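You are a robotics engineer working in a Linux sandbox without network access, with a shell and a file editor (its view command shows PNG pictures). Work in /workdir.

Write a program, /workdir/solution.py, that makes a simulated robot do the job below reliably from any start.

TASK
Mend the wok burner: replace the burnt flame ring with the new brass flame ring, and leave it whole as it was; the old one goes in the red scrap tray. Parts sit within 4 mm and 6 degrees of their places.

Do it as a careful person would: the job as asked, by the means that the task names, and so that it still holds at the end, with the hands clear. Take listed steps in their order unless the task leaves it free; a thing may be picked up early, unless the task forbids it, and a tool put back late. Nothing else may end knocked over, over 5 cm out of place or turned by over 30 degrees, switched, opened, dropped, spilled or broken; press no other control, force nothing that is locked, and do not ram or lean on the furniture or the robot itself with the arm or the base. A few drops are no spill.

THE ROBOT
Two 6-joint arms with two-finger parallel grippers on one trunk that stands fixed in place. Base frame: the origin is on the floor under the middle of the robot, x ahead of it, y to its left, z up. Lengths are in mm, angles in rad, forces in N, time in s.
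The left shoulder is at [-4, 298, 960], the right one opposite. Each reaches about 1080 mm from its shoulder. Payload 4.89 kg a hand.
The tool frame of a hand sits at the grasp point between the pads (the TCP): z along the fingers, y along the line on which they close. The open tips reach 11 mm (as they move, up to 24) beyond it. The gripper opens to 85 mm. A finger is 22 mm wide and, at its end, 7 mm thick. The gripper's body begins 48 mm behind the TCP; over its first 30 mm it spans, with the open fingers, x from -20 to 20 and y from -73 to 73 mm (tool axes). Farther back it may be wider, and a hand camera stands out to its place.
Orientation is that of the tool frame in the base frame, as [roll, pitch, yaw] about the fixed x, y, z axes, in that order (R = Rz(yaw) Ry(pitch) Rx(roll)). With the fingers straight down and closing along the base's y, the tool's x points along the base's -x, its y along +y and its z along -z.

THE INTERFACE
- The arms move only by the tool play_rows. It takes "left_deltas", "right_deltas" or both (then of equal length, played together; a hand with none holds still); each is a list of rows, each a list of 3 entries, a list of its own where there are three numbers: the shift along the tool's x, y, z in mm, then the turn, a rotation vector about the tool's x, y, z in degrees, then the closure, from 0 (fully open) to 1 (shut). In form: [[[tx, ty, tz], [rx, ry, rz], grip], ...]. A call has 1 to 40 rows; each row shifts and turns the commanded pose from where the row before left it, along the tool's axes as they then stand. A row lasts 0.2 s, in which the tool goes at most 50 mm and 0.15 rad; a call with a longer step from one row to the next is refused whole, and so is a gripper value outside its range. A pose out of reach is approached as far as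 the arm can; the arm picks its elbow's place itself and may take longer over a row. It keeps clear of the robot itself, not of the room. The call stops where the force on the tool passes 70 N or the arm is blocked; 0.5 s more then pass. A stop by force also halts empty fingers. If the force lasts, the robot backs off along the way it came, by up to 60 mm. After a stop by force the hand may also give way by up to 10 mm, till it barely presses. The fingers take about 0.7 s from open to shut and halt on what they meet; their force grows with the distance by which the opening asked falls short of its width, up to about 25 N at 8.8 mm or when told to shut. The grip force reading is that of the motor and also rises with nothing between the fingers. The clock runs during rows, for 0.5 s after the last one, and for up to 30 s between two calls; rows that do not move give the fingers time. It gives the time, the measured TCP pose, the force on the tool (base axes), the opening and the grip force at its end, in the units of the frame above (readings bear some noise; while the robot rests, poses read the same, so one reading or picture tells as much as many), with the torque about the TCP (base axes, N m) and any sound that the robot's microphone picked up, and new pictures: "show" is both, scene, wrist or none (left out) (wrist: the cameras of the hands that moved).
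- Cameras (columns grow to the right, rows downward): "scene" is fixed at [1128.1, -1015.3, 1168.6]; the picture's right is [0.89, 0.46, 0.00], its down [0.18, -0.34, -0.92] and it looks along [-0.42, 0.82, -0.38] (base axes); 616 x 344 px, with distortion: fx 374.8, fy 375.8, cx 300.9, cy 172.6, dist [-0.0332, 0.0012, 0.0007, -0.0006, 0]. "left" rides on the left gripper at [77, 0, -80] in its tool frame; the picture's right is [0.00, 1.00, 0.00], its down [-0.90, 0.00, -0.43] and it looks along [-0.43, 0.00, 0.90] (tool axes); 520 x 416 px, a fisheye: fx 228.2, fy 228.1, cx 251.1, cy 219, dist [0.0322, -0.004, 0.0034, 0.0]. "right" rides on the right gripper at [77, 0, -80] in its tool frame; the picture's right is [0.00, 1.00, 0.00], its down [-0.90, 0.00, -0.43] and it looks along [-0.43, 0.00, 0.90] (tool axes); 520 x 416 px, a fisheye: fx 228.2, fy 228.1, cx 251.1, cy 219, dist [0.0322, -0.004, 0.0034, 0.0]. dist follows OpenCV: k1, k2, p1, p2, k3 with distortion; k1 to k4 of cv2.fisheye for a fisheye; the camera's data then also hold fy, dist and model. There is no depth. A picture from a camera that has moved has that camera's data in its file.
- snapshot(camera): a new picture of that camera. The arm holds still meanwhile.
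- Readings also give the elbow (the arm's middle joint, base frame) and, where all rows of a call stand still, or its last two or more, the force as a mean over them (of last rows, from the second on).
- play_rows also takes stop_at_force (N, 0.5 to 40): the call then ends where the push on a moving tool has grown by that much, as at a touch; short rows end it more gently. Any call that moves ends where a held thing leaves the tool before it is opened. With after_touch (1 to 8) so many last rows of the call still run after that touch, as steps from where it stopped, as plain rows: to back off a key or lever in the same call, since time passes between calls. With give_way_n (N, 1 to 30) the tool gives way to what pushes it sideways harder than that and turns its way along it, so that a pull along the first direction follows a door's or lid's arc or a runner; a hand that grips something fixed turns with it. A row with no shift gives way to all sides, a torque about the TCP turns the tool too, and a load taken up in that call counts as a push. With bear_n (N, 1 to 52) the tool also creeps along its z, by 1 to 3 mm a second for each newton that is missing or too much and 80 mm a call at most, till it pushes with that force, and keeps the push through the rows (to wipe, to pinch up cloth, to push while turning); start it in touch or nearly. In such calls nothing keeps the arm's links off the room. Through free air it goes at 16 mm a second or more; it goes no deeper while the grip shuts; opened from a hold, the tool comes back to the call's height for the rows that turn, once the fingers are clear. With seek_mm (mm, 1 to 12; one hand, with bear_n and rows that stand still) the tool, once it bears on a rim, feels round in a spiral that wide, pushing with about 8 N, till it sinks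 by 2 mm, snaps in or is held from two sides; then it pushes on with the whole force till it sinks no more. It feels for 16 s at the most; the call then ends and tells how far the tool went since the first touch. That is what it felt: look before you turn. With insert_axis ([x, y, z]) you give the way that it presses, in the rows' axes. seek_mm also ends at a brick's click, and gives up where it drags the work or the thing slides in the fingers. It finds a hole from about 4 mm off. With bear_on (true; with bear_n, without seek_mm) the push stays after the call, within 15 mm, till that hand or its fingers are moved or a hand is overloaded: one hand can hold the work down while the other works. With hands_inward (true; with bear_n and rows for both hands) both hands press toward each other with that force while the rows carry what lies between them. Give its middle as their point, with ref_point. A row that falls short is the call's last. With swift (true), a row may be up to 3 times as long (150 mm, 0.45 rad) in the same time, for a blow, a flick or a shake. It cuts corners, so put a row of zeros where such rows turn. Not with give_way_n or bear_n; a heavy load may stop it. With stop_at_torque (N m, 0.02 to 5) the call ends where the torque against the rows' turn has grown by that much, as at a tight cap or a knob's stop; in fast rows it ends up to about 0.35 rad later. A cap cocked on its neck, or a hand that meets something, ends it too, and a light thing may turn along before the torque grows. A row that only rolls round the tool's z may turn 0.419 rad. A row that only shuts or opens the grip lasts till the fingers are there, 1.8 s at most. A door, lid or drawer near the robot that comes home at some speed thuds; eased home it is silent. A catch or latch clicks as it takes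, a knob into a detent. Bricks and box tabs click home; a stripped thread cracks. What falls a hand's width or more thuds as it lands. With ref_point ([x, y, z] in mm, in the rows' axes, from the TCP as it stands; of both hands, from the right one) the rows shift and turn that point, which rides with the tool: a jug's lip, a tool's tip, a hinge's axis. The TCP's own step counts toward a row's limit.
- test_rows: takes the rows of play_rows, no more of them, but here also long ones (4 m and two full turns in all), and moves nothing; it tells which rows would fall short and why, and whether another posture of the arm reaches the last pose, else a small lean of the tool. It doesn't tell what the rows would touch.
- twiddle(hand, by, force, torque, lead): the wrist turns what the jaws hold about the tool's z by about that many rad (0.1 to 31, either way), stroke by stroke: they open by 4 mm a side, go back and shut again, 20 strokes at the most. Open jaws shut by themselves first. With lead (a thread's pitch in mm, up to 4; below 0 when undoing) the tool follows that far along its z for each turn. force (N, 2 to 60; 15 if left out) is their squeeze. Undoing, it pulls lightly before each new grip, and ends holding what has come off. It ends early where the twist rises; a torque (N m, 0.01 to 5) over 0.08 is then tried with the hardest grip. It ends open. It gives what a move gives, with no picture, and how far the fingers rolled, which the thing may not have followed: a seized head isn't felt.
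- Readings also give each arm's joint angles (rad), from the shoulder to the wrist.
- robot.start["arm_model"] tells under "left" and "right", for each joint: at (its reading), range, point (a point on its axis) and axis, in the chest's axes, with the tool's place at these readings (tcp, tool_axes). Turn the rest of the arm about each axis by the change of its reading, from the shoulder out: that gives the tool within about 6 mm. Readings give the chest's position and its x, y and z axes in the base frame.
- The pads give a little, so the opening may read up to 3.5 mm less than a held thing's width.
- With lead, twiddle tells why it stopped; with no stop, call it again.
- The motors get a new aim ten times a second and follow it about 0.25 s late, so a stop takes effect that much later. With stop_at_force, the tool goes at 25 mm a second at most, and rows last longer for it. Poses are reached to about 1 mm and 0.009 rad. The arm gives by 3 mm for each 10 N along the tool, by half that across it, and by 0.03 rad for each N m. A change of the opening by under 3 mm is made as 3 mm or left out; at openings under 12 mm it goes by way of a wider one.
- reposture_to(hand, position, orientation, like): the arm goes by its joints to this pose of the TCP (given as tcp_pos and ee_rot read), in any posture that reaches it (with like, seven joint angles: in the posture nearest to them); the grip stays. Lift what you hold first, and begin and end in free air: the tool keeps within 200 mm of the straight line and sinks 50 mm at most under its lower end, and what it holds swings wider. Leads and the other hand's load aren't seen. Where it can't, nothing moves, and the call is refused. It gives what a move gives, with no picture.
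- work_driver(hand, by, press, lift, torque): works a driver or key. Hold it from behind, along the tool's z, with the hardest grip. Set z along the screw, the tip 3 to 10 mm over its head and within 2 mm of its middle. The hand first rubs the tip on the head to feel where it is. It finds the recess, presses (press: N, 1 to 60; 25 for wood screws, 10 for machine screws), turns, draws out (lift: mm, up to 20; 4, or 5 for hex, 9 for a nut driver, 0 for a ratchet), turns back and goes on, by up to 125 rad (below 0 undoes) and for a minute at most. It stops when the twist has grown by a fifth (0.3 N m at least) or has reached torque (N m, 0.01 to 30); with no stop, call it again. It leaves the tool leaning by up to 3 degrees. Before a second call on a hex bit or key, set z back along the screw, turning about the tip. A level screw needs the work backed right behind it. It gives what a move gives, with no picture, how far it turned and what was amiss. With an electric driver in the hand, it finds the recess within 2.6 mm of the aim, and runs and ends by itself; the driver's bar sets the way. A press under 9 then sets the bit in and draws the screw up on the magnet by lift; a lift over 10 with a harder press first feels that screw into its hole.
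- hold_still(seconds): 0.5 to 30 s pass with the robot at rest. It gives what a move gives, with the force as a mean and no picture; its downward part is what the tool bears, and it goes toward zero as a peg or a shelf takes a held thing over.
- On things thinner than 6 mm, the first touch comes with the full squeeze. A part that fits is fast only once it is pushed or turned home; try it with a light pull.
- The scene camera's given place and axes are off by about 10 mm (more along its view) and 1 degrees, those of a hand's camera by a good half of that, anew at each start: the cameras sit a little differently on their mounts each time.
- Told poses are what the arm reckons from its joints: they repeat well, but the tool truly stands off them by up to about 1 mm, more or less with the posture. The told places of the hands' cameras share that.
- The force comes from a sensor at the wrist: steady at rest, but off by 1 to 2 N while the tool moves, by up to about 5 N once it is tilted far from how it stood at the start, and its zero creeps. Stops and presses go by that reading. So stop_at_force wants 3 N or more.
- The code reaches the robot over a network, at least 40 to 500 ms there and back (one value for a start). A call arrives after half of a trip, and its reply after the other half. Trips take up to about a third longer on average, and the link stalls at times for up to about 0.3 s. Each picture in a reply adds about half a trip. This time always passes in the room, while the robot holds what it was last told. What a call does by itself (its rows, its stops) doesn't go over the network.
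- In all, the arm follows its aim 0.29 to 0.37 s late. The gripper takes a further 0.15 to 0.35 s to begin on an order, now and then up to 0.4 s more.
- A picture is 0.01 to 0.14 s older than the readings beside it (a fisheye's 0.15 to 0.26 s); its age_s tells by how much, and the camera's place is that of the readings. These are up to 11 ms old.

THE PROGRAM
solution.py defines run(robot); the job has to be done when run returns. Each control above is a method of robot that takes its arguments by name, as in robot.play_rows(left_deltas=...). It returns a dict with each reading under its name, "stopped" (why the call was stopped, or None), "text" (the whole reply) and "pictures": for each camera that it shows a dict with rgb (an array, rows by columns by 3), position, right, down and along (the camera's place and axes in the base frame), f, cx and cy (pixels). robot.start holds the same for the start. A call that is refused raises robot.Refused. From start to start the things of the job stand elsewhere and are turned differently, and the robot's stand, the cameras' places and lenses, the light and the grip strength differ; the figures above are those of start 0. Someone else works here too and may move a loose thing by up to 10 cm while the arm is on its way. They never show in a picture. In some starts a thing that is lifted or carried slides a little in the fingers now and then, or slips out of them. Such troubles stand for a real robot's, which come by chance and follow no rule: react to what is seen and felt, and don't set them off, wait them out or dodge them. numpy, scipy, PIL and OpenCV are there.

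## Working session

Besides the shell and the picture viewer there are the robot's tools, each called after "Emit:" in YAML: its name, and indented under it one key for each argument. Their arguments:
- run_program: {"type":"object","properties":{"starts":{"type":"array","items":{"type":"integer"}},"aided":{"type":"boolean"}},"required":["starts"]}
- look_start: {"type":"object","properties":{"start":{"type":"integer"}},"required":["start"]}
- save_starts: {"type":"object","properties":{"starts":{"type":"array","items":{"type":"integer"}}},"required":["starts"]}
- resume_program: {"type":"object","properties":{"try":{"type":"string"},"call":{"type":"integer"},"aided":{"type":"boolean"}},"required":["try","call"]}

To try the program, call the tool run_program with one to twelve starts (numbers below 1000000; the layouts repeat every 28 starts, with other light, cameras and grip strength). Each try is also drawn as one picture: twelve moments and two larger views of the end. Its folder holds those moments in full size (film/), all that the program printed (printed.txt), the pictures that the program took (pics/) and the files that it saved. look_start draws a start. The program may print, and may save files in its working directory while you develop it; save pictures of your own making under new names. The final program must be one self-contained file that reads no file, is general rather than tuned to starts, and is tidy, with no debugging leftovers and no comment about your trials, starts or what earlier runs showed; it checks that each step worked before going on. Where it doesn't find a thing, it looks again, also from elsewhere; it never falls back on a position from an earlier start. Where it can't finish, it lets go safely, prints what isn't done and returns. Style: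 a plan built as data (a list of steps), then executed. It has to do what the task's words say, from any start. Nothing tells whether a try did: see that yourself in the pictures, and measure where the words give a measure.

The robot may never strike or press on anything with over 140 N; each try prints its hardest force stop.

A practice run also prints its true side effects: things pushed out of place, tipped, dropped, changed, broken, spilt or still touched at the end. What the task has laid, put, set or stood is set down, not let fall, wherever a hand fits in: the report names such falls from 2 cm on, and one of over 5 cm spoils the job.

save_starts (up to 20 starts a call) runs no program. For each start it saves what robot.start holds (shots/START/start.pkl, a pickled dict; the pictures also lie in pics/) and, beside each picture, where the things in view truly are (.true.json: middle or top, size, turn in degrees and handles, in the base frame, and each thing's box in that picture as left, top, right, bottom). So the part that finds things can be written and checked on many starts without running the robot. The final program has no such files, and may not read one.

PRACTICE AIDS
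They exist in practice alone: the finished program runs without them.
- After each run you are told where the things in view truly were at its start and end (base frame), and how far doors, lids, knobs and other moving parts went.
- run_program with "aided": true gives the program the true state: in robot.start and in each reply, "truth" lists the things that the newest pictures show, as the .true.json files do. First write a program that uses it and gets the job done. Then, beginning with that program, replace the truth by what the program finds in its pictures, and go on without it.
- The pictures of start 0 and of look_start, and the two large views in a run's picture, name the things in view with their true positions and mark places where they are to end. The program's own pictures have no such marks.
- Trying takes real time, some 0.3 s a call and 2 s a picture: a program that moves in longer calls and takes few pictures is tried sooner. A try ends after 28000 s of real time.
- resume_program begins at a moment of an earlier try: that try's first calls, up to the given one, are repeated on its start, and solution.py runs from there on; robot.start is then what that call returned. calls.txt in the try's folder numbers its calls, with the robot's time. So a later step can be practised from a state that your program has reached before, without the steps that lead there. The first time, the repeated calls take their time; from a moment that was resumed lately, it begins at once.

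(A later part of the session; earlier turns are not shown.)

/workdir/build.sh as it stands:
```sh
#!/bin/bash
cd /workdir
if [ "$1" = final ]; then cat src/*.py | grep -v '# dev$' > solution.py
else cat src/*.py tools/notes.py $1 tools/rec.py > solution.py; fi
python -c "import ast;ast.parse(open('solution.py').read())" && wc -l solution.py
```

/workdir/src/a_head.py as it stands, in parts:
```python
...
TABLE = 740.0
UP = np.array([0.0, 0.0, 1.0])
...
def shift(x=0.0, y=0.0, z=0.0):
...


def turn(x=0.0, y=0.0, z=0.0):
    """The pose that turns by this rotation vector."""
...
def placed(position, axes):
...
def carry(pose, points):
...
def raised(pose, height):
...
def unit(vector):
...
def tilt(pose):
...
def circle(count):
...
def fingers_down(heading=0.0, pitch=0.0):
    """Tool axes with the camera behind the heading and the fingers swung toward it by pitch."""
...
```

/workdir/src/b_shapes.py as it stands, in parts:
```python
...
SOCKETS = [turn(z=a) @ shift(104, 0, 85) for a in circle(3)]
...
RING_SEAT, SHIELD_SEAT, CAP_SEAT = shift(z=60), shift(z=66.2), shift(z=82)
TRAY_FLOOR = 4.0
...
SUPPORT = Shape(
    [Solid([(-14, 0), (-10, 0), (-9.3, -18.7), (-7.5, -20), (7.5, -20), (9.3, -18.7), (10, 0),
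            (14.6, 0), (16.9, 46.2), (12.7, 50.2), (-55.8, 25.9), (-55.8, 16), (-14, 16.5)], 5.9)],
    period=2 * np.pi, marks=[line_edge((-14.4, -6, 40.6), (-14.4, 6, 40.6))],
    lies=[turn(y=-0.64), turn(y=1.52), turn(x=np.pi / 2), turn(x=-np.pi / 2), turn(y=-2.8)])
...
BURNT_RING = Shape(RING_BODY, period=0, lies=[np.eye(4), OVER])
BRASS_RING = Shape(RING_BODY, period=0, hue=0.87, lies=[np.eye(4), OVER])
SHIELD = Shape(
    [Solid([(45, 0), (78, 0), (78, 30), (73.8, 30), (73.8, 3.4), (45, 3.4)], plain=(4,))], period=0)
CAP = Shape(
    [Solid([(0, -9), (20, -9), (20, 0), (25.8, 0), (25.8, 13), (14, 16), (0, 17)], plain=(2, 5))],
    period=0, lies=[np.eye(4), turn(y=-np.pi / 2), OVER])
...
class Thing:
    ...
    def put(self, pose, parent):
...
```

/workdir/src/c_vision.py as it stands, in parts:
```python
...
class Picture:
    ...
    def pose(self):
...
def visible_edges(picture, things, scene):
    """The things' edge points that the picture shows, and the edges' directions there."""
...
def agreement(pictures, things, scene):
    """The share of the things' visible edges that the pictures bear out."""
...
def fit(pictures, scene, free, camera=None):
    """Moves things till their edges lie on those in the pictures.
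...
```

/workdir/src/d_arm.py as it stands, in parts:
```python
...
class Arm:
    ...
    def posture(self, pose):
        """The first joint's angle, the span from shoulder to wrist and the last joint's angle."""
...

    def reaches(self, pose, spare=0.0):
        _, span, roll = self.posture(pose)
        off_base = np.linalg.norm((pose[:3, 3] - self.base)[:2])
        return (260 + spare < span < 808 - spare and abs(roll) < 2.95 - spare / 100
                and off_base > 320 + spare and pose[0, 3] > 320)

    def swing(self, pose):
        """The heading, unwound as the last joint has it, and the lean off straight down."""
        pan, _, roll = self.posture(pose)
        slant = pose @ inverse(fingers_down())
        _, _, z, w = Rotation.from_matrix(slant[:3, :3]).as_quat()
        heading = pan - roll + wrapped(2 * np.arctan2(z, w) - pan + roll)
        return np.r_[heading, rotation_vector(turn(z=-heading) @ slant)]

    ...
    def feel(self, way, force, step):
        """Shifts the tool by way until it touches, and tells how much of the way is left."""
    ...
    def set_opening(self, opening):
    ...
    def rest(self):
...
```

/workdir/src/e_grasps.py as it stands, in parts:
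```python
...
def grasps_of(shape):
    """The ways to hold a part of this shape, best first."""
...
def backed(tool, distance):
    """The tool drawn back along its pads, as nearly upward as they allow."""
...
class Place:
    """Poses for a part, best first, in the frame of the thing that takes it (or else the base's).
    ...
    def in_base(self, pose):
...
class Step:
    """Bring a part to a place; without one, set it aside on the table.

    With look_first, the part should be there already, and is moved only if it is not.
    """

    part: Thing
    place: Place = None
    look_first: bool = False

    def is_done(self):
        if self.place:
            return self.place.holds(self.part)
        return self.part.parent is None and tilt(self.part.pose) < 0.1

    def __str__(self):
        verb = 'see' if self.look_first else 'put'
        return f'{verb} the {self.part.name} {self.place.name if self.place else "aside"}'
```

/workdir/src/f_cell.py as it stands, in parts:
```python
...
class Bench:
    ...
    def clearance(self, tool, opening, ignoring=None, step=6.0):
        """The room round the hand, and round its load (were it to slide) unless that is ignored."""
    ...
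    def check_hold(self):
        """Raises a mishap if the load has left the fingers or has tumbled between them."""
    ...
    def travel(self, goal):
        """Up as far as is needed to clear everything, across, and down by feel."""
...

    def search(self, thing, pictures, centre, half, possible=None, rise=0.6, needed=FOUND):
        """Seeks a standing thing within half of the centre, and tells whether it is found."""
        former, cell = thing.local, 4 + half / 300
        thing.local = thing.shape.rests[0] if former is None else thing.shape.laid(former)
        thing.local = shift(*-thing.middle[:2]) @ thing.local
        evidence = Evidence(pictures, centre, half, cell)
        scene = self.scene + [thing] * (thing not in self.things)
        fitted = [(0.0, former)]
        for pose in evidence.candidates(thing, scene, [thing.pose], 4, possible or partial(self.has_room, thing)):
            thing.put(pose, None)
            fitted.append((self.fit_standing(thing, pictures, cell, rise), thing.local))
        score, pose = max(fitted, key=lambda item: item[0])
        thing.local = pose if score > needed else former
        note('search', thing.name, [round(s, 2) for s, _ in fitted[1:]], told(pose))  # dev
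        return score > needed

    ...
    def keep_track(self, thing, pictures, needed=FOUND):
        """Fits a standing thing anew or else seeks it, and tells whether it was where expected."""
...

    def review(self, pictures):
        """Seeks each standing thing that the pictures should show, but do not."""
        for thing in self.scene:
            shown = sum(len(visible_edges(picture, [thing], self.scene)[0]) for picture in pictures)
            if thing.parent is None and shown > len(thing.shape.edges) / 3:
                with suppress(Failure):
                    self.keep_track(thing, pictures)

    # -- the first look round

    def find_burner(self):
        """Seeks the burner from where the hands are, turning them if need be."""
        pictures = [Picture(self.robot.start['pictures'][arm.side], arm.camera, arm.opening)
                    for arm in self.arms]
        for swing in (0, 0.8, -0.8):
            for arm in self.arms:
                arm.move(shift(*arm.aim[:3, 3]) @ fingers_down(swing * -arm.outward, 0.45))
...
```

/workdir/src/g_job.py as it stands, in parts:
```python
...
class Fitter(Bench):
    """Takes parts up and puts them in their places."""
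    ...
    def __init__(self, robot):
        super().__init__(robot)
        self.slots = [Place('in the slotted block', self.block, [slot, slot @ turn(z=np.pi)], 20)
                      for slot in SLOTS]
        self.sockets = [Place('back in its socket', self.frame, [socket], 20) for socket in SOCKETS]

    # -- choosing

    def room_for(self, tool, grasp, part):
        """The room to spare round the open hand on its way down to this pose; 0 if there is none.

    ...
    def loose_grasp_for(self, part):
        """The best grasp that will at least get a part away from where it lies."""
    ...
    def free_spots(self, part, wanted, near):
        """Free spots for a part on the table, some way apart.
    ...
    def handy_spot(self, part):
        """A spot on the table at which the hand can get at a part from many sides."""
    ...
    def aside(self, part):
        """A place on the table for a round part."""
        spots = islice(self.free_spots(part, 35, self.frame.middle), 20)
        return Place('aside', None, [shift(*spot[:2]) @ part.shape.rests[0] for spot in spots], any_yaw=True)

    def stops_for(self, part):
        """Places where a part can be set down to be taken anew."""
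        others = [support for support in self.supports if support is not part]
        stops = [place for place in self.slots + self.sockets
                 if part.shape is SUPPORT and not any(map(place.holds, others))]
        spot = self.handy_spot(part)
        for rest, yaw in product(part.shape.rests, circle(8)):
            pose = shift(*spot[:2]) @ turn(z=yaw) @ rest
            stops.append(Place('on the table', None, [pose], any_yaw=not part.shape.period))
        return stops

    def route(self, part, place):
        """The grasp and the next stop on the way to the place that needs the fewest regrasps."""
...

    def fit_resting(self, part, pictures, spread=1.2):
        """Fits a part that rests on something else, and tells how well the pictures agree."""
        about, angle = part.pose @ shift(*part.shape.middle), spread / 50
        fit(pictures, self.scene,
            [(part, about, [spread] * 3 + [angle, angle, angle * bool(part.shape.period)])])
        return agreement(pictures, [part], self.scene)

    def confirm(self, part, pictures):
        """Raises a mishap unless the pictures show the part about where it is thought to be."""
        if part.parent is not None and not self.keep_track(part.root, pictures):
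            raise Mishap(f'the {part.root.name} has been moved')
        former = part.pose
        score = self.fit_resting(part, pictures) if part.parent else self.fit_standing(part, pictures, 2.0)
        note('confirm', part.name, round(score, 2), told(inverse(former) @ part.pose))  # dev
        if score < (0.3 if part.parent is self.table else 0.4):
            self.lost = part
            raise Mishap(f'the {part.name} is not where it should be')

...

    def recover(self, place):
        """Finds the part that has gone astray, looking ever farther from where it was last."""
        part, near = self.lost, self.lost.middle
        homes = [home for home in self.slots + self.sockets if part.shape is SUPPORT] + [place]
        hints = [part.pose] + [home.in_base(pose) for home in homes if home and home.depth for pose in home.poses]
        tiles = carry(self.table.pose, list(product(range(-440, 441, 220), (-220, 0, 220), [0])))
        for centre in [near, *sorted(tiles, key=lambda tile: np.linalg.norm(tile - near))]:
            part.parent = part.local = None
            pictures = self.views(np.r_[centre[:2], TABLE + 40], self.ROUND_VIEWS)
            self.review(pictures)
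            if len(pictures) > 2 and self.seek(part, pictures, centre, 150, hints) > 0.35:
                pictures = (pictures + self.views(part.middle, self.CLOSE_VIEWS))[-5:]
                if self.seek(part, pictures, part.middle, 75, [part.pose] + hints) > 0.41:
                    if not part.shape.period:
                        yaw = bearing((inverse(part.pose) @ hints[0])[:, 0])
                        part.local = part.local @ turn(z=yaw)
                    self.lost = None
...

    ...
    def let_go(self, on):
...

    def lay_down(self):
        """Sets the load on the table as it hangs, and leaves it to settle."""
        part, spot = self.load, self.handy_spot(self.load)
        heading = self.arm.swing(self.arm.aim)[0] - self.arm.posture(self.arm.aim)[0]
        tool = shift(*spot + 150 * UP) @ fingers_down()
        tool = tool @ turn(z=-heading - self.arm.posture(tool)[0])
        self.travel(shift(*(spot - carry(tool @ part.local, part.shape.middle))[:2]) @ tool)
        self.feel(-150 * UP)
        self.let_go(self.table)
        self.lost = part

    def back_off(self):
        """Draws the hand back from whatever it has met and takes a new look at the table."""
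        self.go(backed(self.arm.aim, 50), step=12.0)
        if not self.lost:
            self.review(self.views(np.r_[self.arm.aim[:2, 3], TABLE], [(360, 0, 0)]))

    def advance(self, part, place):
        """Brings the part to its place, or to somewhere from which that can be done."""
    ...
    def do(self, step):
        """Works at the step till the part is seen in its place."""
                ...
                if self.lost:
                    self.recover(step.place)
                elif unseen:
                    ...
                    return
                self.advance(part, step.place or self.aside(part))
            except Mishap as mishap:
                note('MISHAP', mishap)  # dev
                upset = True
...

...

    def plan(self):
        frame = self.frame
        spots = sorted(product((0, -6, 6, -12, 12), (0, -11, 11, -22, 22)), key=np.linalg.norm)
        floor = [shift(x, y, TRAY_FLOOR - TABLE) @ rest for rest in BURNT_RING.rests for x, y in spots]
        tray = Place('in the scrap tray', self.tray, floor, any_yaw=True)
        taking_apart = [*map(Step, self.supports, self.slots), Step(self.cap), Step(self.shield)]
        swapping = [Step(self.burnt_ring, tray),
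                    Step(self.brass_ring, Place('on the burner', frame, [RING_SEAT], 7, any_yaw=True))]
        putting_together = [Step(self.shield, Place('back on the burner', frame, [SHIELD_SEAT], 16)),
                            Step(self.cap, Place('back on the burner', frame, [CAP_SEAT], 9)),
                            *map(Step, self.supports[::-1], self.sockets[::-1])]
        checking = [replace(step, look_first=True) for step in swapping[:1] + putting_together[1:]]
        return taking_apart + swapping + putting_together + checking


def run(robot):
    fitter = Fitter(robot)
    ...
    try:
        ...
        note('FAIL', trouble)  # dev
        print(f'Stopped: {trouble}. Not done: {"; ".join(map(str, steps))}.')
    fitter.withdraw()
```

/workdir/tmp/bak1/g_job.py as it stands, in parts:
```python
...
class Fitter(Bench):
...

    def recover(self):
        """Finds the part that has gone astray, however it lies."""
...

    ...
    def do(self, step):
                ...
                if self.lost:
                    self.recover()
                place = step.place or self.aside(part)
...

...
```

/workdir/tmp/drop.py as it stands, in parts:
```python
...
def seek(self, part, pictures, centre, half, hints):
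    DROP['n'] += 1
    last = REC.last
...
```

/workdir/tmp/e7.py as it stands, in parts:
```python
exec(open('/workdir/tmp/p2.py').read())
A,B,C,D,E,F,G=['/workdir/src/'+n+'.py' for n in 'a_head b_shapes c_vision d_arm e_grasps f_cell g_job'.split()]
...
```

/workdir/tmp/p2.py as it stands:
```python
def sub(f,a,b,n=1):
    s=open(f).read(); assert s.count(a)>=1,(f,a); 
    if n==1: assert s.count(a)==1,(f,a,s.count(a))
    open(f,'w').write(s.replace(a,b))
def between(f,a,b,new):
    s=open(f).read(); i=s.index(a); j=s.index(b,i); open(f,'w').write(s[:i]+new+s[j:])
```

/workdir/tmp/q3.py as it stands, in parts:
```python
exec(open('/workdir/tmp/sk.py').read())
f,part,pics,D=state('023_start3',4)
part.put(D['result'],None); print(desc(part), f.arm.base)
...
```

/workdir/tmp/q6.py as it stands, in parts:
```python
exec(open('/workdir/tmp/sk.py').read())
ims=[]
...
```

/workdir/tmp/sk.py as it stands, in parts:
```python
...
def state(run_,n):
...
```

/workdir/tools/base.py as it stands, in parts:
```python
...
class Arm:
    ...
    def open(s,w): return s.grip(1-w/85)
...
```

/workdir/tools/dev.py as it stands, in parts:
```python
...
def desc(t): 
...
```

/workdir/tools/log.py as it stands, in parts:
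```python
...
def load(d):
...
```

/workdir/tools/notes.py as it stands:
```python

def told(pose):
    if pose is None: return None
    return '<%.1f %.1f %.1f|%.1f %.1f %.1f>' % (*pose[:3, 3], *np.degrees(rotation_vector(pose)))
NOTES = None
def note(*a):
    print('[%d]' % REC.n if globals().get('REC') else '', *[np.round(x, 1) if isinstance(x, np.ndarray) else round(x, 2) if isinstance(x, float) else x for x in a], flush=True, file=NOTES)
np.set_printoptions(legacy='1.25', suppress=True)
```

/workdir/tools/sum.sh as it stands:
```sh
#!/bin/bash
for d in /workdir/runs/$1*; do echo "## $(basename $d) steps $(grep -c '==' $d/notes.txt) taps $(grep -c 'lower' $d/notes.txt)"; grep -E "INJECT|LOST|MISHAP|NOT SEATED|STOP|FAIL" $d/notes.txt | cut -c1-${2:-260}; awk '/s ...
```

View /workdir/tmp/a.png

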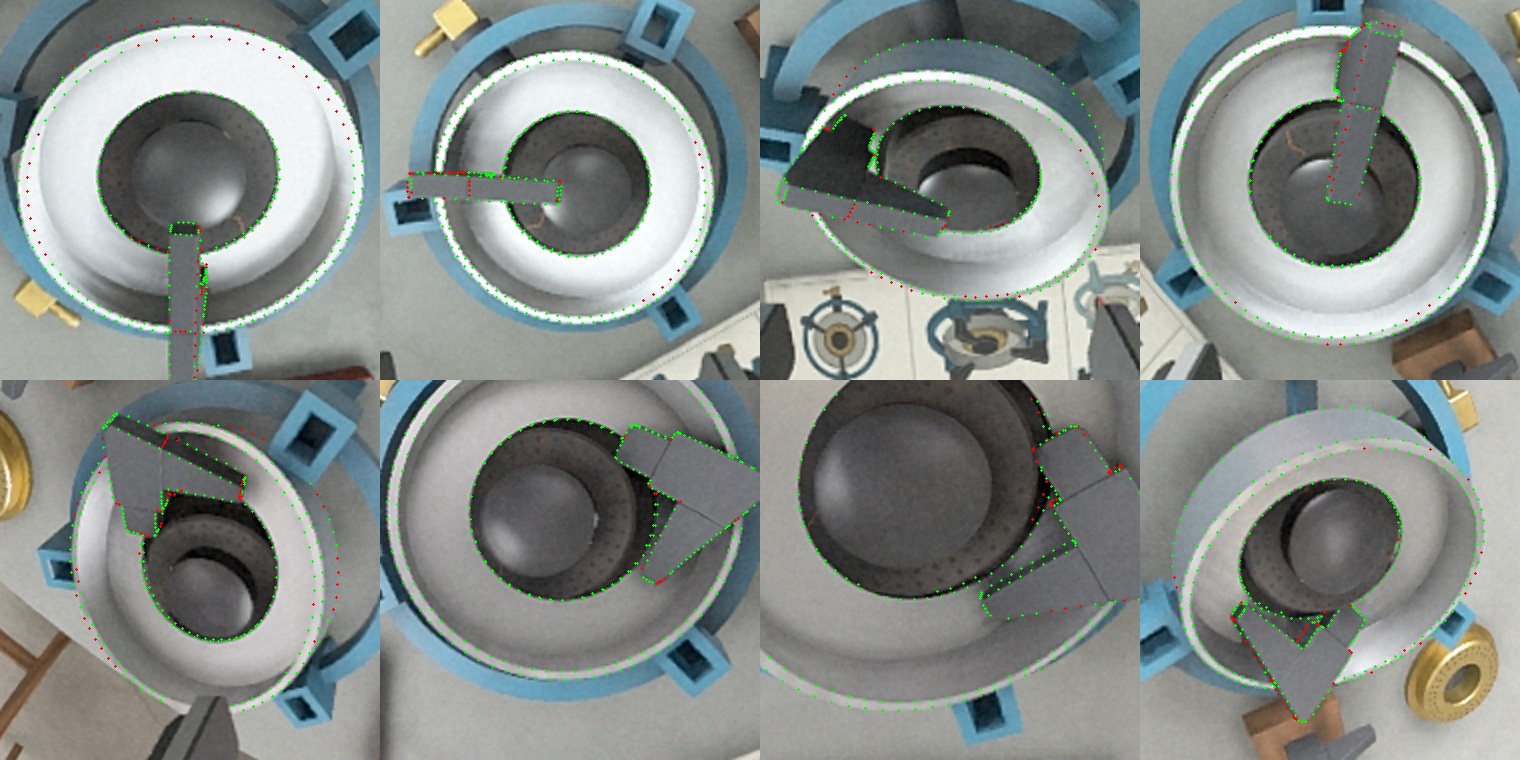

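```bash
cd /workdir && python - <<'E'
exec(open('tmp/p2.py').read())
A,E_,F,G='src/d_arm.py','src/e_grasps.py','src/f_cell.py','src/g_job.py'
between(A,'    def reaches(self, pose, spare=0.0):','    def swing','''    def reaches(self, pose, spare=0.0):
        """Whether the arm gets there with that much to spare. A low, upright hand may come nearer."""
        _, span, roll = self.posture(pose)
        off_body = min(np.linalg.norm((pose[:3, 3] - self.base)[:2]), pose[0, 3])
        nearer = 90 * (pose[2, 3] < TABLE + 130 and tilt(pose) > 2.6)
        return (260 - nearer + spare < span < 808 - spare and abs(roll) < 2.95 - spare / 100
                and off_body > 320 - nearer + spare)

''')
sub(E_,'''    With look_first, the part should be there already, and is moved only if it is not.
    """

    part: Thing
    place: Place = None
    look_first: bool = False
''','''    needs lists steps whose results have to hold before the part is moved.
    With look_first, the part should be there already, and is moved only if it is not.
    """

    part: Thing
    place: Place = None
    needs: tuple = ()
    look_first: bool = False
''')
between(G,'    def fit_resting(self','    def confirm(self','')
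sub(F,'''    def search(self, thing, pictures''','''    def fit_resting(self, part, pictures, spread=1.2):
        """Fits a part that rests on something else, and tells how well the pictures agree."""
        about, angle = part.pose @ shift(*part.shape.middle), spread / 50
        fit(pictures, self.scene,
            [(part, about, [spread] * 3 + [angle, angle, angle * bool(part.shape.period)])])
        return agreement(pictures, [part], self.scene)

    def search(self, thing, pictures''')
between(F,'    def review(self, pictures):','    # -- the first look round','''    def refit_shield(self, pictures):
        """Finds how the shield sits on the burner, should something have tipped it."""
        shield = self.shield
        if agreement(pictures, [shield], self.scene) < self.FOUND:
            fitted = [(self.FOUND, shield.local)]
            for side in (turn(z=a) for a in circle(8)):
                shield.local = SHIELD_SEAT @ side @ shift(52) @ turn(y=0.25) @ shift(-46) @ side.T
                fitted.append((self.fit_resting(shield, pictures, 4.0), shield.local))
            shield.local = max(fitted, key=lambda item: item[0])[1]
            note('shield', [round(s, 2) for s, _ in fitted[1:]], told(shield.local))  # dev

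    def review(self, pictures):
        """Seeks what the pictures should show, but do not."""
        for thing in self.scene:
            shown = sum(len(visible_edges(picture, [thing], self.scene)[0]) for picture in pictures)
            if shown < len(thing.shape.edges) / 3:
                continue
            if thing.parent is None:
                with suppress(Failure):
                    self.keep_track(thing, pictures)
            elif thing is self.shield and thing.parent is self.frame:
                self.refit_shield(pictures)

''')
sub(G,'''        self.sockets = [Place('back in its socket', self.frame, [socket], 20) for socket in SOCKETS]
''','''        self.sockets = [Place('back in its socket', self.frame, [socket], 20) for socket in SOCKETS]
        ring_seat = Place('on the burner', self.frame, [RING_SEAT], 7, any_yaw=True)
        self.homes = {SUPPORT: self.slots + self.sockets, BURNT_RING: [ring_seat], BRASS_RING: [ring_seat],
                      SHIELD: [Place('back on the burner', self.frame, [SHIELD_SEAT], 16)],
                      CAP: [Place('back on the burner', self.frame, [CAP_SEAT], 9)]}
''')
sub(G,'''        stops = [place for place in self.slots + self.sockets
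''','''        stops = [place for place in self.homes[SUPPORT]
''')
sub(G,'''    def recover(self, place):''','''    def recover(self):''')
sub(G,'''        homes = [home for home in self.slots + self.sockets if part.shape is SUPPORT] + [place]
        hints = [part.pose] + [home.in_base(pose) for home in homes if home and home.depth for pose in home.poses]
''','''        hints = [part.pose] + [home.in_base(pose) for home in self.homes[part.shape] for pose in home.poses]
''')
sub(G,'self.recover(step.place)','self.recover()')
sub(G,'''        spots = islice(self.free_spots(part, 35, self.frame.middle), 20)
''','''        spots = islice(self.free_spots(part, max(110 - part.shape.radius, 35), self.frame.middle), 20)
''')
between(G,'    def lay_down(self):','    def back_off','''    def lay_down(self):
        """Sets the load on the table as it hangs, and leaves it to settle.

        A support that is upside down is tipped, so that it settles on its side.
        """
        part, spot = self.load, self.handy_spot(self.load)
        heading = self.arm.swing(self.arm.aim)[0] - self.arm.posture(self.arm.aim)[0]
        above = shift(*spot + 150 * UP)
        axes = fingers_down(heading + self.arm.posture(above @ fingers_down())[0])
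        hanging = axes @ part.local
        if part.shape is SUPPORT and tilt(hanging) > 2.2:
            axes = turn(*0.45 * unit(np.cross(hanging[:3, 1], UP))) @ axes
        self.travel(above @ shift(*-carry(axes @ part.local, part.shape.middle)[:2]) @ axes)
        self.feel(-150 * UP)
        self.let_go(self.table)
        self.lost = part

''')
sub(G,'''                    return
                self.advance(part, step.place or self.aside(part))
''','''                    return
                undone = [earlier for earlier in step.needs if not (self.load or earlier.is_done())]
                if undone:
                    self.do(undone[0])
                else:
                    self.advance(part, step.place or self.aside(part))
''')
between(G,'    def plan(self):','def run(robot)','''    def plan(self):
        spots = sorted(product((0, -6, 6, -12, 12), (0, -11, 11, -22, 22)), key=np.linalg.norm)
        floor = [shift(x, y, TRAY_FLOOR - TABLE) @ rest for rest in BURNT_RING.rests for x, y in spots]
        storing = list(map(Step, self.supports, self.slots))
        uncovering = [Step(self.cap), Step(self.shield)]
        scrapping = [Step(self.burnt_ring, Place('in the scrap tray', self.tray, floor, any_yaw=True))]
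        renewing = [Step(self.brass_ring, *self.homes[BRASS_RING])]
        covering = [Step(part, *self.homes[part.shape], needs=storing) for part in (self.shield, self.cap)]
        restoring = [Step(*pair, needs=covering) for pair in zip(self.supports, self.sockets)][::-1]
        checking = [replace(step, look_first=True) for step in scrapping + covering + restoring]
        return storing + uncovering + scrapping + renewing + covering + restoring + checking


''')
sub(G,'''        print(f'Stopped: {trouble}. Not done: {"; ".join(map(str, steps))}.')
''','''        left = [step for step in steps if not step.look_first] or steps
        print(f'Stopped: {trouble}. Not done: {"; ".join(map(str, left))}.')
''')
E
sed -n '/def lay_down/,/def back_off/p' tmp/bak3/g_job.py | head -8; cat > tmp/q7.py <<'E'
exec(open('/workdir/tmp/sk.py').read())
f,part,pics,D=state('023_start3',4)
import glob
f,part,pics,D=state('023_start3',len(glob.glob('/workdir/runs/023_start3/seek*.pkl')))
part.put(D['result'],None); print(desc(part))
g,s=f.route(part,f.slots[1]); print(g and g.kind, s and s.name)
a=f.arm
for h in (-2,0.3,2.5):
    a.aim=shift(600,300,900)@fingers_down(h); above=shift(500,600,890)
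    heading = a.swing(a.aim)[0] - a.posture(a.aim)[0]
    tool = above @ fingers_down(); tool = tool @ turn(z=-heading - a.posture(tool)[0])
    print(told(tool), told(above@fingers_down(heading + a.posture(above @ fingers_down())[0])))
E
python tmp/q7.py
```

```text
    def lay_down(self):
        """Sets the load on the table as it hangs, and leaves it to settle."""
        part, spot = self.load, self.handy_spot(self.load)
        heading = self.arm.swing(self.arm.aim)[0] - self.arm.posture(self.arm.aim)[0]
        tool = shift(*spot + 150 * UP) @ fingers_down()
        tool = tool @ turn(z=-heading - self.arm.posture(tool)[0])
        self.travel(shift(*(spot - carry(tool @ part.local, part.shape.middle))[:2]) @ tool)
        self.feel(-150 * UP)
pan support 2 [332.4 514.1 746. ] yaw 154.9 tilt 90.0
None None
<500.0 600.0 890.0|112.6 140.4 0.0> <500.0 600.0 890.0|112.6 140.4 -0.0>
<500.0 600.0 890.0|-82.2 160.1 -0.0> <500.0 600.0 890.0|-82.2 160.1 0.0>
<500.0 600.0 890.0|180.0 0.6 0.0> <500.0 600.0 890.0|180.0 0.6 -0.0>
```

```bash
cd /workdir && cat > tmp/q7.py <<'E'
exec(open('/workdir/tmp/sk.py').read())
import glob
f,part,pics,D=state('023_start3',len(glob.glob('/workdir/runs/023_start3/seek*.pkl')))
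part.put(D['result'],None); print(desc(part))
for g in grasps_of(part.shape):
    tool=part.pose@g.pose
    if tilt(tool)>2.2 and g.width>20: print(g.kind, tool[:3,3], np.array(f.arm.posture(tool)), f.reaches(tool,6), f.reaches(raised(tool,80),6), [round(f.clearance(backed(tool,d),g.opening,part,4.0),1) for d in (0,12,25,45)])
g=f.loose_grasp_for(part); print(g.width, told(part.pose@g.pose), f.arm.posture(part.pose@g.pose))
E
python tmp/q7.py
```

```text
pan support 2 [332.4 514.1 746. ] yaw 154.9 tilt 90.0
(1.5707963267948966, 1, 0.7, 4) [340.25 483.23 760.53] [  0.15 140.48   2.38] False False [5.2, 17.2, 30.2, 40.0]
(1.5707963267948966, 1, 0.85, 4) [340.46 483.68 761.05] [  0.27 117.56   2.42] False False [5.7, 17.7, 30.7, 40.0]
(1.5707963267948966, 1, 1.57, 4) [341.78 486.49 757.71] [  0.71 161.4    2.72] False True [6.9, 18.9, 31.9, 40.0]
(-1.5707963267948966, -1, 0.7, 4) [340.25 483.23 760.53] [  0.15 140.48  -0.76] False False [-4.4, 7.6, 20.6, 40.0]
(-1.5707963267948966, -1, 0.85, 4) [340.46 483.68 761.05] [  0.27 117.56  -0.72] False False [5.7, 17.7, 30.7, 40.0]
(-1.5707963267948966, -1, 1.57, 4) [341.78 486.49 757.71] [  0.71 161.4   -0.42] False True [6.9, 18.9, 31.9, 40.0]
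(1.5707963267948966, 1, 0.7, 1.5) [340.25 483.23 763.03] [  0.15 138.73   2.38] False False [7.7, 19.7, 32.7, 40.0]
(1.5707963267948966, 1, 0.85, 1.5) [340.46 483.68 763.55] [  0.27 116.16   2.42] False False [8.2, 20.2, 33.2, 40.0]
(1.5707963267948966, 1, 1.57, 1.5) [341.78 486.49 760.21] [  0.71 162.04   2.72] False True [9.4, 21.4, 34.4, 40.0]
(-1.5707963267948966, -1, 0.7, 1.5) [340.25 483.23 763.03] [  0.15 138.73  -0.76] False False [-1.9, 10.1, 23.1, 40.0]
(-1.5707963267948966, -1, 0.85, 1.5) [340.46 483.68 763.55] [  0.27 116.16  -0.72] False False [8.2, 20.2, 33.2, 40.0]
(-1.5707963267948966, -1, 1.57, 1.5) [341.78 486.49 760.21] [  0.71 162.04  -0.42] False True [9.4, 21.4, 34.4, 40.0]
21.288798369399274 <355.1 475.2 766.9|173.0 -39.8 0.7> (0.6779357054732804, 179.19745376740786, -2.0113196434062486)
```

```bash
cd /workdir && ./build.sh tmp/drop.py
```

```text
1829 solution.py
```

Emit:
run_program:
  starts: [9,14,16,3,20]
  aided: true

```text
start 9: the program ran to its end; ended at 1474 s after 546 calls; force stops 0; side effects: none; picture: runs/029_start9/film.png
truly, at the start (base frame, mm): wok burner frame middle [788.0, -339.0, 782.0], turned -48.0 degrees; wind shield middle [794.0, -333.0, 821.0], turned -48.0 degrees; brass flame ring middle [521.0, -254.0, 751.0], turned -133.0 degrees; burner cap middle [794.0, -333.0, 826.0], turned -48.0 degrees; pan support middle [857.0, -276.0, 840.0], turned 42.0 degrees; pan support middle [714.0, -307.0, 840.0], turned 162.0 degrees; pan support middle [812.0, -416.0, 840.0], turned -78.0 degrees; burnt flame ring middle [794.0, -333.0, 811.0], turned -48.0 degrees; red scrap tray top [889.0, -600.0, 744.0], turned -80.0 degrees; slotted block middle [629.0, -134.0, 753.0], turned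 -45.0 degrees
truly, at the end (base frame, mm): wok burner frame middle [788.0, -339.0, 782.0], turned -48.0 degrees; wind shield middle [795.0, -333.0, 821.0], turned -49.0 degrees; brass flame ring middle [794.0, -332.0, 811.0], turned -137.0 degrees; burner cap middle [794.0, -333.0, 826.0], turned 66.0 degrees; pan support middle [857.0, -277.0, 840.0], turned 42.0 degrees; pan support middle [714.0, -306.0, 840.0], turned 163.0 degrees; pan support middle [812.0, -416.0, 840.0], turned -78.0 degrees; burnt flame ring middle [888.0, -600.0, 755.0], turned -50.0 degrees; red scrap tray top [889.0, -600.0, 744.0], turned -80.0 degrees; leaflet middle [1038.0, -180.0, 873.0], turned -51.0 degrees; slotted block middle [629.0, -135.0, 753.0], turned -45.0 degrees; red scrap tray middle [889.0, -600.0, 751.0], turned -80.0 degrees
real 1742 cpu 158 calls 546

start 14: the program ran to its end; ended at 552 s after 198 calls; force stops 0; side effects: burner support2 on the floor; picture: runs/029_start14/film.png
truly, at the start (base frame, mm): wok burner frame middle [772.0, -349.0, 782.0], turned -37.0 degrees; wind shield middle [778.0, -342.0, 821.0], turned -37.0 degrees; brass flame ring middle [541.0, -274.0, 751.0], turned -61.0 degrees; burner cap middle [778.0, -342.0, 826.0], turned -37.0 degrees; pan support middle [829.0, -274.0, 840.0], turned 53.0 degrees; pan support middle [694.0, -331.0, 840.0], turned 173.0 degrees; pan support middle [810.0, -419.0, 840.0], turned -67.0 degrees; burnt flame ring middle [778.0, -342.0, 811.0], turned -37.0 degrees; red scrap tray top [947.0, -578.0, 744.0], turned -12.0 degrees; slotted block middle [629.0, -134.0, 753.0], turned -45.0 degrees
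truly, at the end (base frame, mm): wok burner frame middle [772.0, -349.0, 782.0], turned -37.0 degrees; wind shield middle [778.0, -342.0, 821.0], turned -37.0 degrees; brass flame ring middle [541.0, -274.0, 751.0], turned -61.0 degrees; burner cap middle [778.0, -342.0, 826.0], turned -37.0 degrees; pan support middle [616.0, -148.0, 782.0], turned 44.0 degrees; pan support middle [662.0, -194.0, 782.0], turned 45.0 degrees; pan support middle [1083.0, -780.0, 6.0], turned -59.0 degrees; burnt flame ring middle [778.0, -342.0, 811.0], turned -37.0 degrees; red scrap tray top [947.0, -578.0, 744.0], turned -12.0 degrees; red scrap tray middle [947.0, -578.0, 751.0], turned -12.0 degrees
Stopped: the pan support 3 is not to be found. Not done: put the pan support 3 in the slotted block; put the burner cap aside; put the wind shield aside; put the burnt flame ring in the scrap tray; put the brass flame ring on the burner; put the wind shield back on the burner; put the burner cap back on the burner; put the pan support 3 back in its socket; put the pan support 2 back in its socket; put the pan support 1 back in its socket.
real 779 cpu 188 calls 198

start 16: the program ran to its end; ended at 1084 s after 483 calls; force stops 0; side effects: none; picture: runs/029_start16/film.png
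truly, at the start (base frame, mm): wok burner frame middle [789.0, 314.0, 782.0], turned -4.0 degrees; wind shield middle [789.0, 323.0, 821.0], turned -4.0 degrees; brass flame ring middle [451.0, 230.0, 751.0], turned -146.0 degrees; burner cap middle [789.0, 323.0, 826.0], turned -4.0 degrees; pan support middle [795.0, 408.0, 840.0], turned 86.0 degrees; pan support middle [713.0, 286.0, 840.0], turned -154.0 degrees; pan support middle [859.0, 276.0, 840.0], turned -34.0 degrees; burnt flame ring middle [789.0, 323.0, 811.0], turned -4.0 degrees; red scrap tray top [1041.0, 272.0, 744.0], turned -11.0 degrees; slotted block middle [490.0, 400.0, 753.0], turned 0.0 degrees; leaflet middle [874.0, 641.0, 873.0], turned -18.0 degrees
truly, at the end (base frame, mm): wok burner frame middle [789.0, 314.0, 782.0], turned -4.0 degrees; wind shield middle [790.0, 322.0, 821.0], turned -13.0 degrees; brass flame ring middle [789.0, 323.0, 811.0], turned -151.0 degrees; burner cap middle [789.0, 323.0, 826.0], turned 4.0 degrees; pan support middle [796.0, 408.0, 840.0], turned 86.0 degrees; pan support middle [713.0, 286.0, 840.0], turned -154.0 degrees; pan support middle [859.0, 276.0, 840.0], turned -34.0 degrees; burnt flame ring middle [1034.0, 272.0, 755.0], turned 2.0 degrees; red scrap tray top [1041.0, 272.0, 744.0], turned -11.0 degrees; leaflet middle [874.0, 641.0, 873.0], turned -18.0 degrees; red scrap tray middle [1041.0, 272.0, 751.0], turned -11.0 degrees; slotted block middle [491.0, 400.0, 753.0], turned 0.0 degrees
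real 1388 cpu 138 calls 483

start 3: the program ran to its end; ended at 1251 s after 593 calls; force stops 0; side effects: none; picture: runs/029_start3/film.png
truly, at the start (base frame, mm): wok burner frame middle [801.0, 242.0, 782.0], turned 13.0 degrees; wind shield middle [799.0, 251.0, 821.0], turned 13.0 degrees; brass flame ring middle [506.0, 175.0, 751.0], turned -119.0 degrees; burner cap middle [799.0, 251.0, 826.0], turned 13.0 degrees; pan support middle [781.0, 333.0, 840.0], turned 103.0 degrees; pan support middle [737.0, 194.0, 840.0], turned -137.0 degrees; pan support middle [880.0, 226.0, 840.0], turned -17.0 degrees; burnt flame ring middle [799.0, 251.0, 811.0], turned 13.0 degrees; red scrap tray top [1100.0, 292.0, 744.0], turned -10.0 degrees; slotted block middle [540.0, 350.0, 753.0], turned 0.0 degrees
truly, at the end (base frame, mm): wok burner frame middle [801.0, 242.0, 782.0], turned 13.0 degrees; wind shield middle [799.0, 251.0, 821.0], turned 14.0 degrees; brass flame ring middle [800.0, 251.0, 811.0], turned -122.0 degrees; burner cap middle [799.0, 250.0, 826.0], turned 9.0 degrees; pan support middle [781.0, 334.0, 840.0], turned 103.0 degrees; pan support middle [737.0, 195.0, 840.0], turned -136.0 degrees; pan support middle [880.0, 226.0, 840.0], turned -17.0 degrees; burnt flame ring middle [1101.0, 291.0, 755.0], turned 21.0 degrees; red scrap tray top [1100.0, 292.0, 744.0], turned -10.0 degrees; leaflet middle [787.0, 591.0, 873.0], turned 16.0 degrees; slotted block middle [542.0, 353.0, 753.0], turned 0.0 degrees; red scrap tray middle [1100.0, 292.0, 751.0], turned -10.0 degrees
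real 1675 cpu 99 calls 593

start 20: the program ran to its end; ended at 773 s after 365 calls; force stops 0; side effects: none; picture: runs/029_start20/film.png
truly, at the start (base frame, mm): wok burner frame middle [764.0, -348.0, 782.0], turned -37.0 degrees; wind shield middle [769.0, -341.0, 821.0], turned -37.0 degrees; brass flame ring middle [492.0, -201.0, 751.0], turned -146.0 degrees; burner cap middle [769.0, -341.0, 826.0], turned -37.0 degrees; pan support middle [820.0, -274.0, 840.0], turned 53.0 degrees; pan support middle [686.0, -331.0, 840.0], turned 173.0 degrees; pan support middle [802.0, -419.0, 840.0], turned -67.0 degrees; burnt flame ring middle [769.0, -341.0, 811.0], turned -37.0 degrees; red scrap tray top [911.0, -548.0, 744.0], turned -43.0 degrees; slotted block middle [629.0, -134.0, 753.0], turned -45.0 degrees
truly, at the end (base frame, mm): wok burner frame middle [764.0, -348.0, 782.0], turned -37.0 degrees; wind shield middle [769.0, -341.0, 821.0], turned -53.0 degrees; brass flame ring middle [770.0, -341.0, 811.0], turned -166.0 degrees; burner cap middle [770.0, -340.0, 826.0], turned -37.0 degrees; pan support middle [820.0, -273.0, 840.0], turned 53.0 degrees; pan support middle [685.0, -331.0, 840.0], turned 173.0 degrees; pan support middle [803.0, -418.0, 840.0], turned -67.0 degrees; burnt flame ring middle [910.0, -547.0, 755.0], turned -42.0 degrees; red scrap tray top [911.0, -548.0, 744.0], turned -43.0 degrees; leaflet middle [970.0, -100.0, 873.0], turned -47.0 degrees; red scrap tray middle [911.0, -548.0, 751.0], turned -43.0 degrees; slotted block middle [630.0, -134.0, 753.0], turned -45.0 degrees
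real 1005 cpu 67 calls 365
```

```bash
cd /workdir; tools/sum.sh 029 170 | grep -v "has slipped\|LOST"; grep -v "try \|steer\|track" runs/029_start14/notes.txt | awk '/INJECT drop pan support 3/{p=1} p' | head -40 | cut -c1-190
```

```text
## 029_start14 steps 3 taps 2
[73] INJECT drop pan support 3 [ 603.4 -119.   933. ]
[197] FAIL the pan support 3 is not to be found
## 029_start16 steps 18 taps 13
[114] INJECT drop wind shield [593.6 479.4 895.4]
[165] INJECT drop burnt flame ring [845.  292.3 905.7]
[263] INJECT drop burner cap [799.  332.  919.8]
[335] INJECT drop pan support 2 [693.4 291.8 933.1]
[392] INJECT drop pan support 1 [681.4 413.3 905.6]
[372] search burner frame [0.69, 0.35, 0.33, 0.06] <789.1 323.4 739.8|-0.0 0.0 86.1>
## 029_start20 steps 18 taps 12
[154] INJECT drop brass flame ring [ 758.1 -326.7  909. ]
[206] INJECT drop wind shield [ 704.1 -232.   900.3]
## 029_start3 steps 18 taps 37
[49] INJECT drop pan support 2 [460.3 354.3 915.5]
[228] INJECT drop burner cap [493.3 503.1 915.5]
[303] INJECT drop pan support 2 [597.2 274.5 919.8]
[509] MISHAP the pan support 2 does not go down into its place
[242] search leaflet [0.46, 0.31, 0.23, 0.19] <786.4 590.6 739.5|-0.2 0.1 105.5>
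## 029_start9 steps 18 taps 13
[23] INJECT drop pan support 1 [ 764.7 -212.8  925.7]
[100] INJECT drop pan support 3 [ 757.6 -348.1  934.6]
[152] INJECT drop burner cap [ 760.5 -141.1  904.6]
[292] INJECT drop burner cap [ 797.6 -293.5  915.6]
[331] MISHAP the burner cap is not where it should be
[378] INJECT drop pan support 3 [ 649.2 -198.9  920.4]
[73] INJECT drop pan support 3 [ 603.4 -119.   933. ]
[76] LOST pan support 3 0.0 [ 605.8 -114.6  900.7]
[76] MISHAP the pan support 3 has slipped
[85] seek pan support 3 0 0.0 table <605.8 -114.6 900.7|0.1 0.3 59.7>
[85]    found [ 596.1 -131.4  915.9] 0 truth [([616.0, -148.0, 782.0], 0), ([662.0, -194.0, 782.0], 0)]
[93] seek pan support 3 0 0.0 table <605.8 -114.6 900.7|0.1 0.3 59.7>
[93]    found [ 596.1 -131.4  915.9] 0 truth [([616.0, -148.0, 782.0], 0), ([662.0, -194.0, 782.0], 0)]
[101] seek pan support 3 0 0.0 table <605.8 -114.6 900.7|0.1 0.3 59.7>
[101]    found [ 596.1 -131.4  915.9] 0 truth [([616.0, -148.0, 782.0], 0), ([662.0, -194.0, 782.0], 0)]
[109] seek pan support 3 0 0.0 table <605.8 -114.6 900.7|0.1 0.3 59.7>
[109]    found [ 596.1 -131.4  915.9] 0 truth [([616.0, -148.0, 782.0], 0)]
[117] seek pan support 3 0 0.0 table <605.8 -114.6 900.7|0.1 0.3 59.7>
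[117]    found [ 596.1 -131.4  915.9] 0 truth [([616.0, -148.0, 782.0], 0)]
[125] seek pan support 3 1 0.18 None <816.7 -380.1 760.6|33.5 -25.7 101.0>
[125]    found [ 823.1 -403.9  761.1] 37 truth []
[133] seek pan support 3 13 0.32 table <987.1 91.0 758.7|5.0 -55.0 133.4>
[133]    found [1000.4   71.   764.4] 43 truth []
[141] seek pan support 3 0 0.0 table <605.8 -114.6 900.7|0.1 0.3 59.7>
[141]    found [ 596.1 -131.4  915.9] 0 truth []
[149] seek pan support 3 10 0.31 table <813.2 265.5 758.7|48.9 27.9 -27.5>
[149]    found [801.1 257.4 778.5] 56 truth []
[157] seek pan support 3 0 0.0 table <605.8 -114.6 900.7|0.1 0.3 59.7>
[157]    found [ 596.1 -131.4  915.9] 0 truth []
[165] seek pan support 3 19 0.33 table <1013.3 -540.9 760.5|-14.7 -24.4 78.8>
[165]    found [1004.1 -561.   771.3] 26 truth []
[173] seek pan support 3 0 0.0 table <605.8 -114.6 900.7|0.1 0.3 59.7>
[173]    found [ 596.1 -131.4  915.9] 0 truth []
[181] seek pan support 3 0 0.0 table <605.8 -114.6 900.7|0.1 0.3 59.7>
[181]    found [ 596.1 -131.4  915.9] 0 truth []
[189] seek pan support 3 0 0.0 table <605.8 -114.6 900.7|0.1 0.3 59.7>
[189]    found [ 596.1 -131.4  915.9] 0 truth [([1083.0, -780.0, 6.0], 90)]
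[197] seek pan support 3 17 0.33 table <1151.2 -819.3 756.1|-53.2 5.1 31.1>
[197]    found [1132.1 -815.4  771.1] 53 truth [([1083.0, -780.0, 6.0], 90)]
[197] FAIL the pan support 3 is not to be found
```

```bash
cd /workdir && grep -v "try \|steer\|track" runs/029_start3/notes.txt | awk '/\[303\] INJECT/{p=1} p' | grep -v "held pan support 2 1 " | head -62 | cut -c1-150; grep -h "\] shield" runs/029*/notes.txt | cut -c1-150
```

```text
[303] INJECT drop pan support 2 [597.2 274.5 919.8]
[306] LOST pan support 2 0.0 [595.  270.2 886.9]
[306] MISHAP the pan support 2 has slipped
[315] seek pan support 2 192 0.64 None <497.6 249.1 745.8|-86.3 30.1 -30.1>
[315]    found [491.8 273.  745.8] 90 truth [([542.0, 372.0, 782.0], 0), ([492.0, 274.0, 746.0], 90)]
[325] seek pan support 2 255 0.67 None <498.0 249.5 745.7|-86.3 30.1 -30.0>
[325]    found [492.2 273.5 745.8] 90 truth [([542.0, 372.0, 782.0], 0), ([492.0, 274.0, 746.0], 90)]
[325] route None None None
[327] confirm pan support 2 0.74 <-0.5 -0.4 -0.2|0.0 0.6 -0.0>
[327] take pan support 2 None 33 -2.05
[331] grip 29.7 [0.3 0.3 2.6] <-1.0 0.4 -0.6|0.2 0.3 -0.1> [ 0.  0. 30.]
[332] route on the table None <406.3 527.2 745.9|-41.8 100.8 -100.8>
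[339] held pan support 2 2 -0.2 0.35 <-3.0 -0.4 2.1|2.6 3.4 -0.5>
[342] lower (0, 0) 3.0 F [ 0.3 -0.4  0.8] at [-1.  -2.6 -0.7]
[345] confirm pan support 2 0.66 <1.8 0.1 3.6|-0.0 -9.5 0.0>
[345] route back in its socket [-1.6 -1.   0.8  4. ] <-52.0 90.1 85.0|0.0 0.0 120.0>
[347] confirm pan support 2 0.76 <-0.1 0.2 -0.3|0.0 -0.4 -0.0>
[347] take pan support 2 [-1.6 -1.   0.8  4. ] 72 2.52
[351] grip 71.9 [ 3.1 -1.5 -0.5] <0.2 0.2 -0.5|-0.2 0.3 0.2> [ 0.  0. 30.]
[358] held pan support 2 2 82.1 0.87 <-1.1 0.9 3.0|2.8 5.8 -0.1>
[362] lower (0, 0) 18.2 F [-0.4  0.2  2.1] at [ 0.3 -0.3 17.8]
[369] held pan support 2 2 85.9 0.89 <-1.1 0.8 2.9|2.8 5.8 -0.1>
[375] lower (0, 0.9) 17.7 F [-0.5  1.   2.3] at [ 0.1  0.6 17.3]
[376] lower (0, 0.9) 17.7 F [ 0.4 -0.4  0.7] at [ 0.1  0.5 17.3]
[383] held pan support 2 2 84.8 0.89 <-1.1 0.8 2.9|2.8 5.9 -0.1>
[387] lower (0, -0.9) 18.1 F [-0.2  0.9  3.4] at [ 0.1 -1.4 17.7]
[394] held pan support 2 2 85.4 0.89 <-1.1 0.8 2.9|2.8 5.9 -0.1>
[398] lower (2.5, 0) 18.0 F [-0.1  0.8  2.3] at [ 2.9  0.1 17.6]
[399] lower (2.5, 0) 17.5 F [-0.1  0.1  0.5] at [ 2.9  0.1 17.1]
[406] held pan support 2 2 82.7 0.88 <-0.9 0.9 3.2|3.2 6.0 -0.3>
[410] lower (-2.5, 0) 17.4 F [1.2 1.3 2.2] at [-3.1 -0.1 17. ]
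[411] lower (-2.5, 0) 17.3 F [-0.2  0.3  1. ] at [-3.2  0.5 16.9]
[418] held pan support 2 2 82.5 0.87 <-0.8 1.0 3.4|3.4 6.2 -0.5>
[423] lower (0, 1.8) 17.6 F [-0.2 -0.2  3. ] at [-0.6  1.8 17.2]
[424] lower (0, 1.8) 17.4 F [0.2 1.1 0.4] at [-0.7  1.8 17. ]
[431] held pan support 2 2 81.5 0.87 <-0.7 1.1 3.6|3.6 6.2 -0.6>
[435] lower (0, -1.8) 17.3 F [-0.9  1.2  2.6] at [ 0.3 -1.2 16.9]
[436] lower (0, -1.8) 17.2 F [0.8 1.  0.5] at [-0.  -1.2 16.8]
[443] held pan support 2 2 80.0 0.86 <-0.6 1.1 3.7|3.7 6.4 -0.6>
[447] lower (2.5, 1) 17.3 F [-0.4 -0.   2.4] at [ 2.   0.9 16.9]
[448] lower (2.5, 1) 17.1 F [0.9 0.1 0.9] at [ 1.8  0.8 16.7]
[455] held pan support 2 2 80.3 0.86 <-0.5 1.1 3.8|3.9 6.4 -0.6>
[459] lower (-2.5, -1) 17.7 F [-0.3 -0.1  3. ] at [-3.2 -1.  17.3]
[460] lower (-2.5, -1) 17.5 F [0.5 0.4 0.4] at [-3.5 -1.1 17.1]
[467] held pan support 2 2 78.6 0.85 <-0.5 1.1 3.9|4.0 6.4 -0.6>
[471] lower (2.5, -1) 17.6 F [0.6 1.2 1.7] at [ 2.  -0.6 17.2]
[472] lower (2.5, -1) 17.5 F [-0.2 -0.2  1.1] at [ 1.9 -0.8 17.1]
[479] held pan support 2 2 79.1 0.86 <-0.5 1.1 3.9|4.0 6.4 -0.5>
[484] lower (-2.5, 1) 16.8 F [0.7 0.6 2.3] at [-2.4  1.5 16.4]
[485] lower (-2.5, 1) 16.5 F [-0.2  0.8  0.8] at [-2.6  1.4 16.1]
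[492] held pan support 2 2 65.0 0.72 <0.1 0.5 -0.3|0.4 -4.2 0.1>
[496] lower (5, 0) 18.2 F [-0.4  0.5  2.6] at [ 5.2  0.6 17.8]
[503] held pan support 2 2 60.4 0.7 <0.0 0.5 -0.2|0.8 -4.3 0.5>
[507] lower (-5, 0) 16.3 F [ 1.9 -0.4  1.2] at [-4.1  0.2 15.9]
[508] lower (-5, 0) -5.0 F [ 4.7 -1.2  6.4] at [-2.2  0.4 -1.6]
[509] MISHAP the pan support 2 does not go down into its place
[512] route on the table [-1.6 -1.   0.8  4. ] <406.3 527.2 745.9|-41.8 100.8 -100.8>
[518] held pan support 2 2 80.8 0.82 <0.3 0.4 -0.6|0.4 -4.3 0.0>
[521] lower (0, 0) 0.5 F [ 0.8 -2.   0.2] at [-0.7 -0.1  0.6]
[524] confirm pan support 2 0.79 <-0.1 0.4 1.5|0.0 -1.0 0.0>
[524] route back in its socket [1.6 1.  0.8 4. ] <-52.0 90.1 85.0|0.0 0.0 120.0>
[528] confirm pan support 2 0.64 <-0.1 -0.6 1.1|-0.0 -0.1 -0.0>
```

```bash
cd /workdir && cat > tmp/drop2.py <<'E'

# dev: lets a support fall into the shield once on the way out and once on the way back
import random as _random
DROP = dict(done=set(), rng=None)
_line_up = Fitter.line_up
def line_up(self, place):
    DROP['rng'] = DROP['rng'] or _random.Random(int(self.frame.pose[0, 3] * 1000))
    rng = DROP['rng']
    back = place in self.sockets and self.brass_ring.parent is self.frame
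    key = (back, self.load.name)
    if self.load.shape is SUPPORT and key not in DROP['done'] and key in ((False, 'pan support 3'), (True, 'pan support 3'), (True, 'pan support 2')):
        DROP['done'].add(key)
        if key != (False, 'pan support 3') or rng.random() < 0.6:
            a = rng.uniform(0, 6.28); r = rng.uniform(52, 68)
            at = self.frame.pose[:3, 3] + (r * np.cos(a), r * np.sin(a), 0)
            self.travel(shift(at[0], at[1], TABLE + 185) @ placed((0, 0, 0), self.arm.aim[:3, :3]))
            self.arm.set_opening(self.grasp.width + 7); self.arm.rest()
            note('INJECT drop', self.load.name, self.arm.aim[:3, 3])
            self.arm.set_opening(0)
            self.check_hold()
    return _line_up(self, place)
Fitter.line_up = line_up
E
sed -n '/^def seek/,/^    return score/p' tmp/drop.py > tmp/seekdump.py; python - <<'E'
s=open('/workdir/tmp/seekdump.py').read()
open('/workdir/tmp/seekdump.py','w').write("\nSEEKS = [0]\n_seek = Fitter.seek\n"+s.replace("DROP['n']","SEEKS[0]")+"Fitter.seek = seek\n")
E
./build.sh "tmp/drop2.py tmp/seekdump.py"
```

```text
1823 solution.py
```

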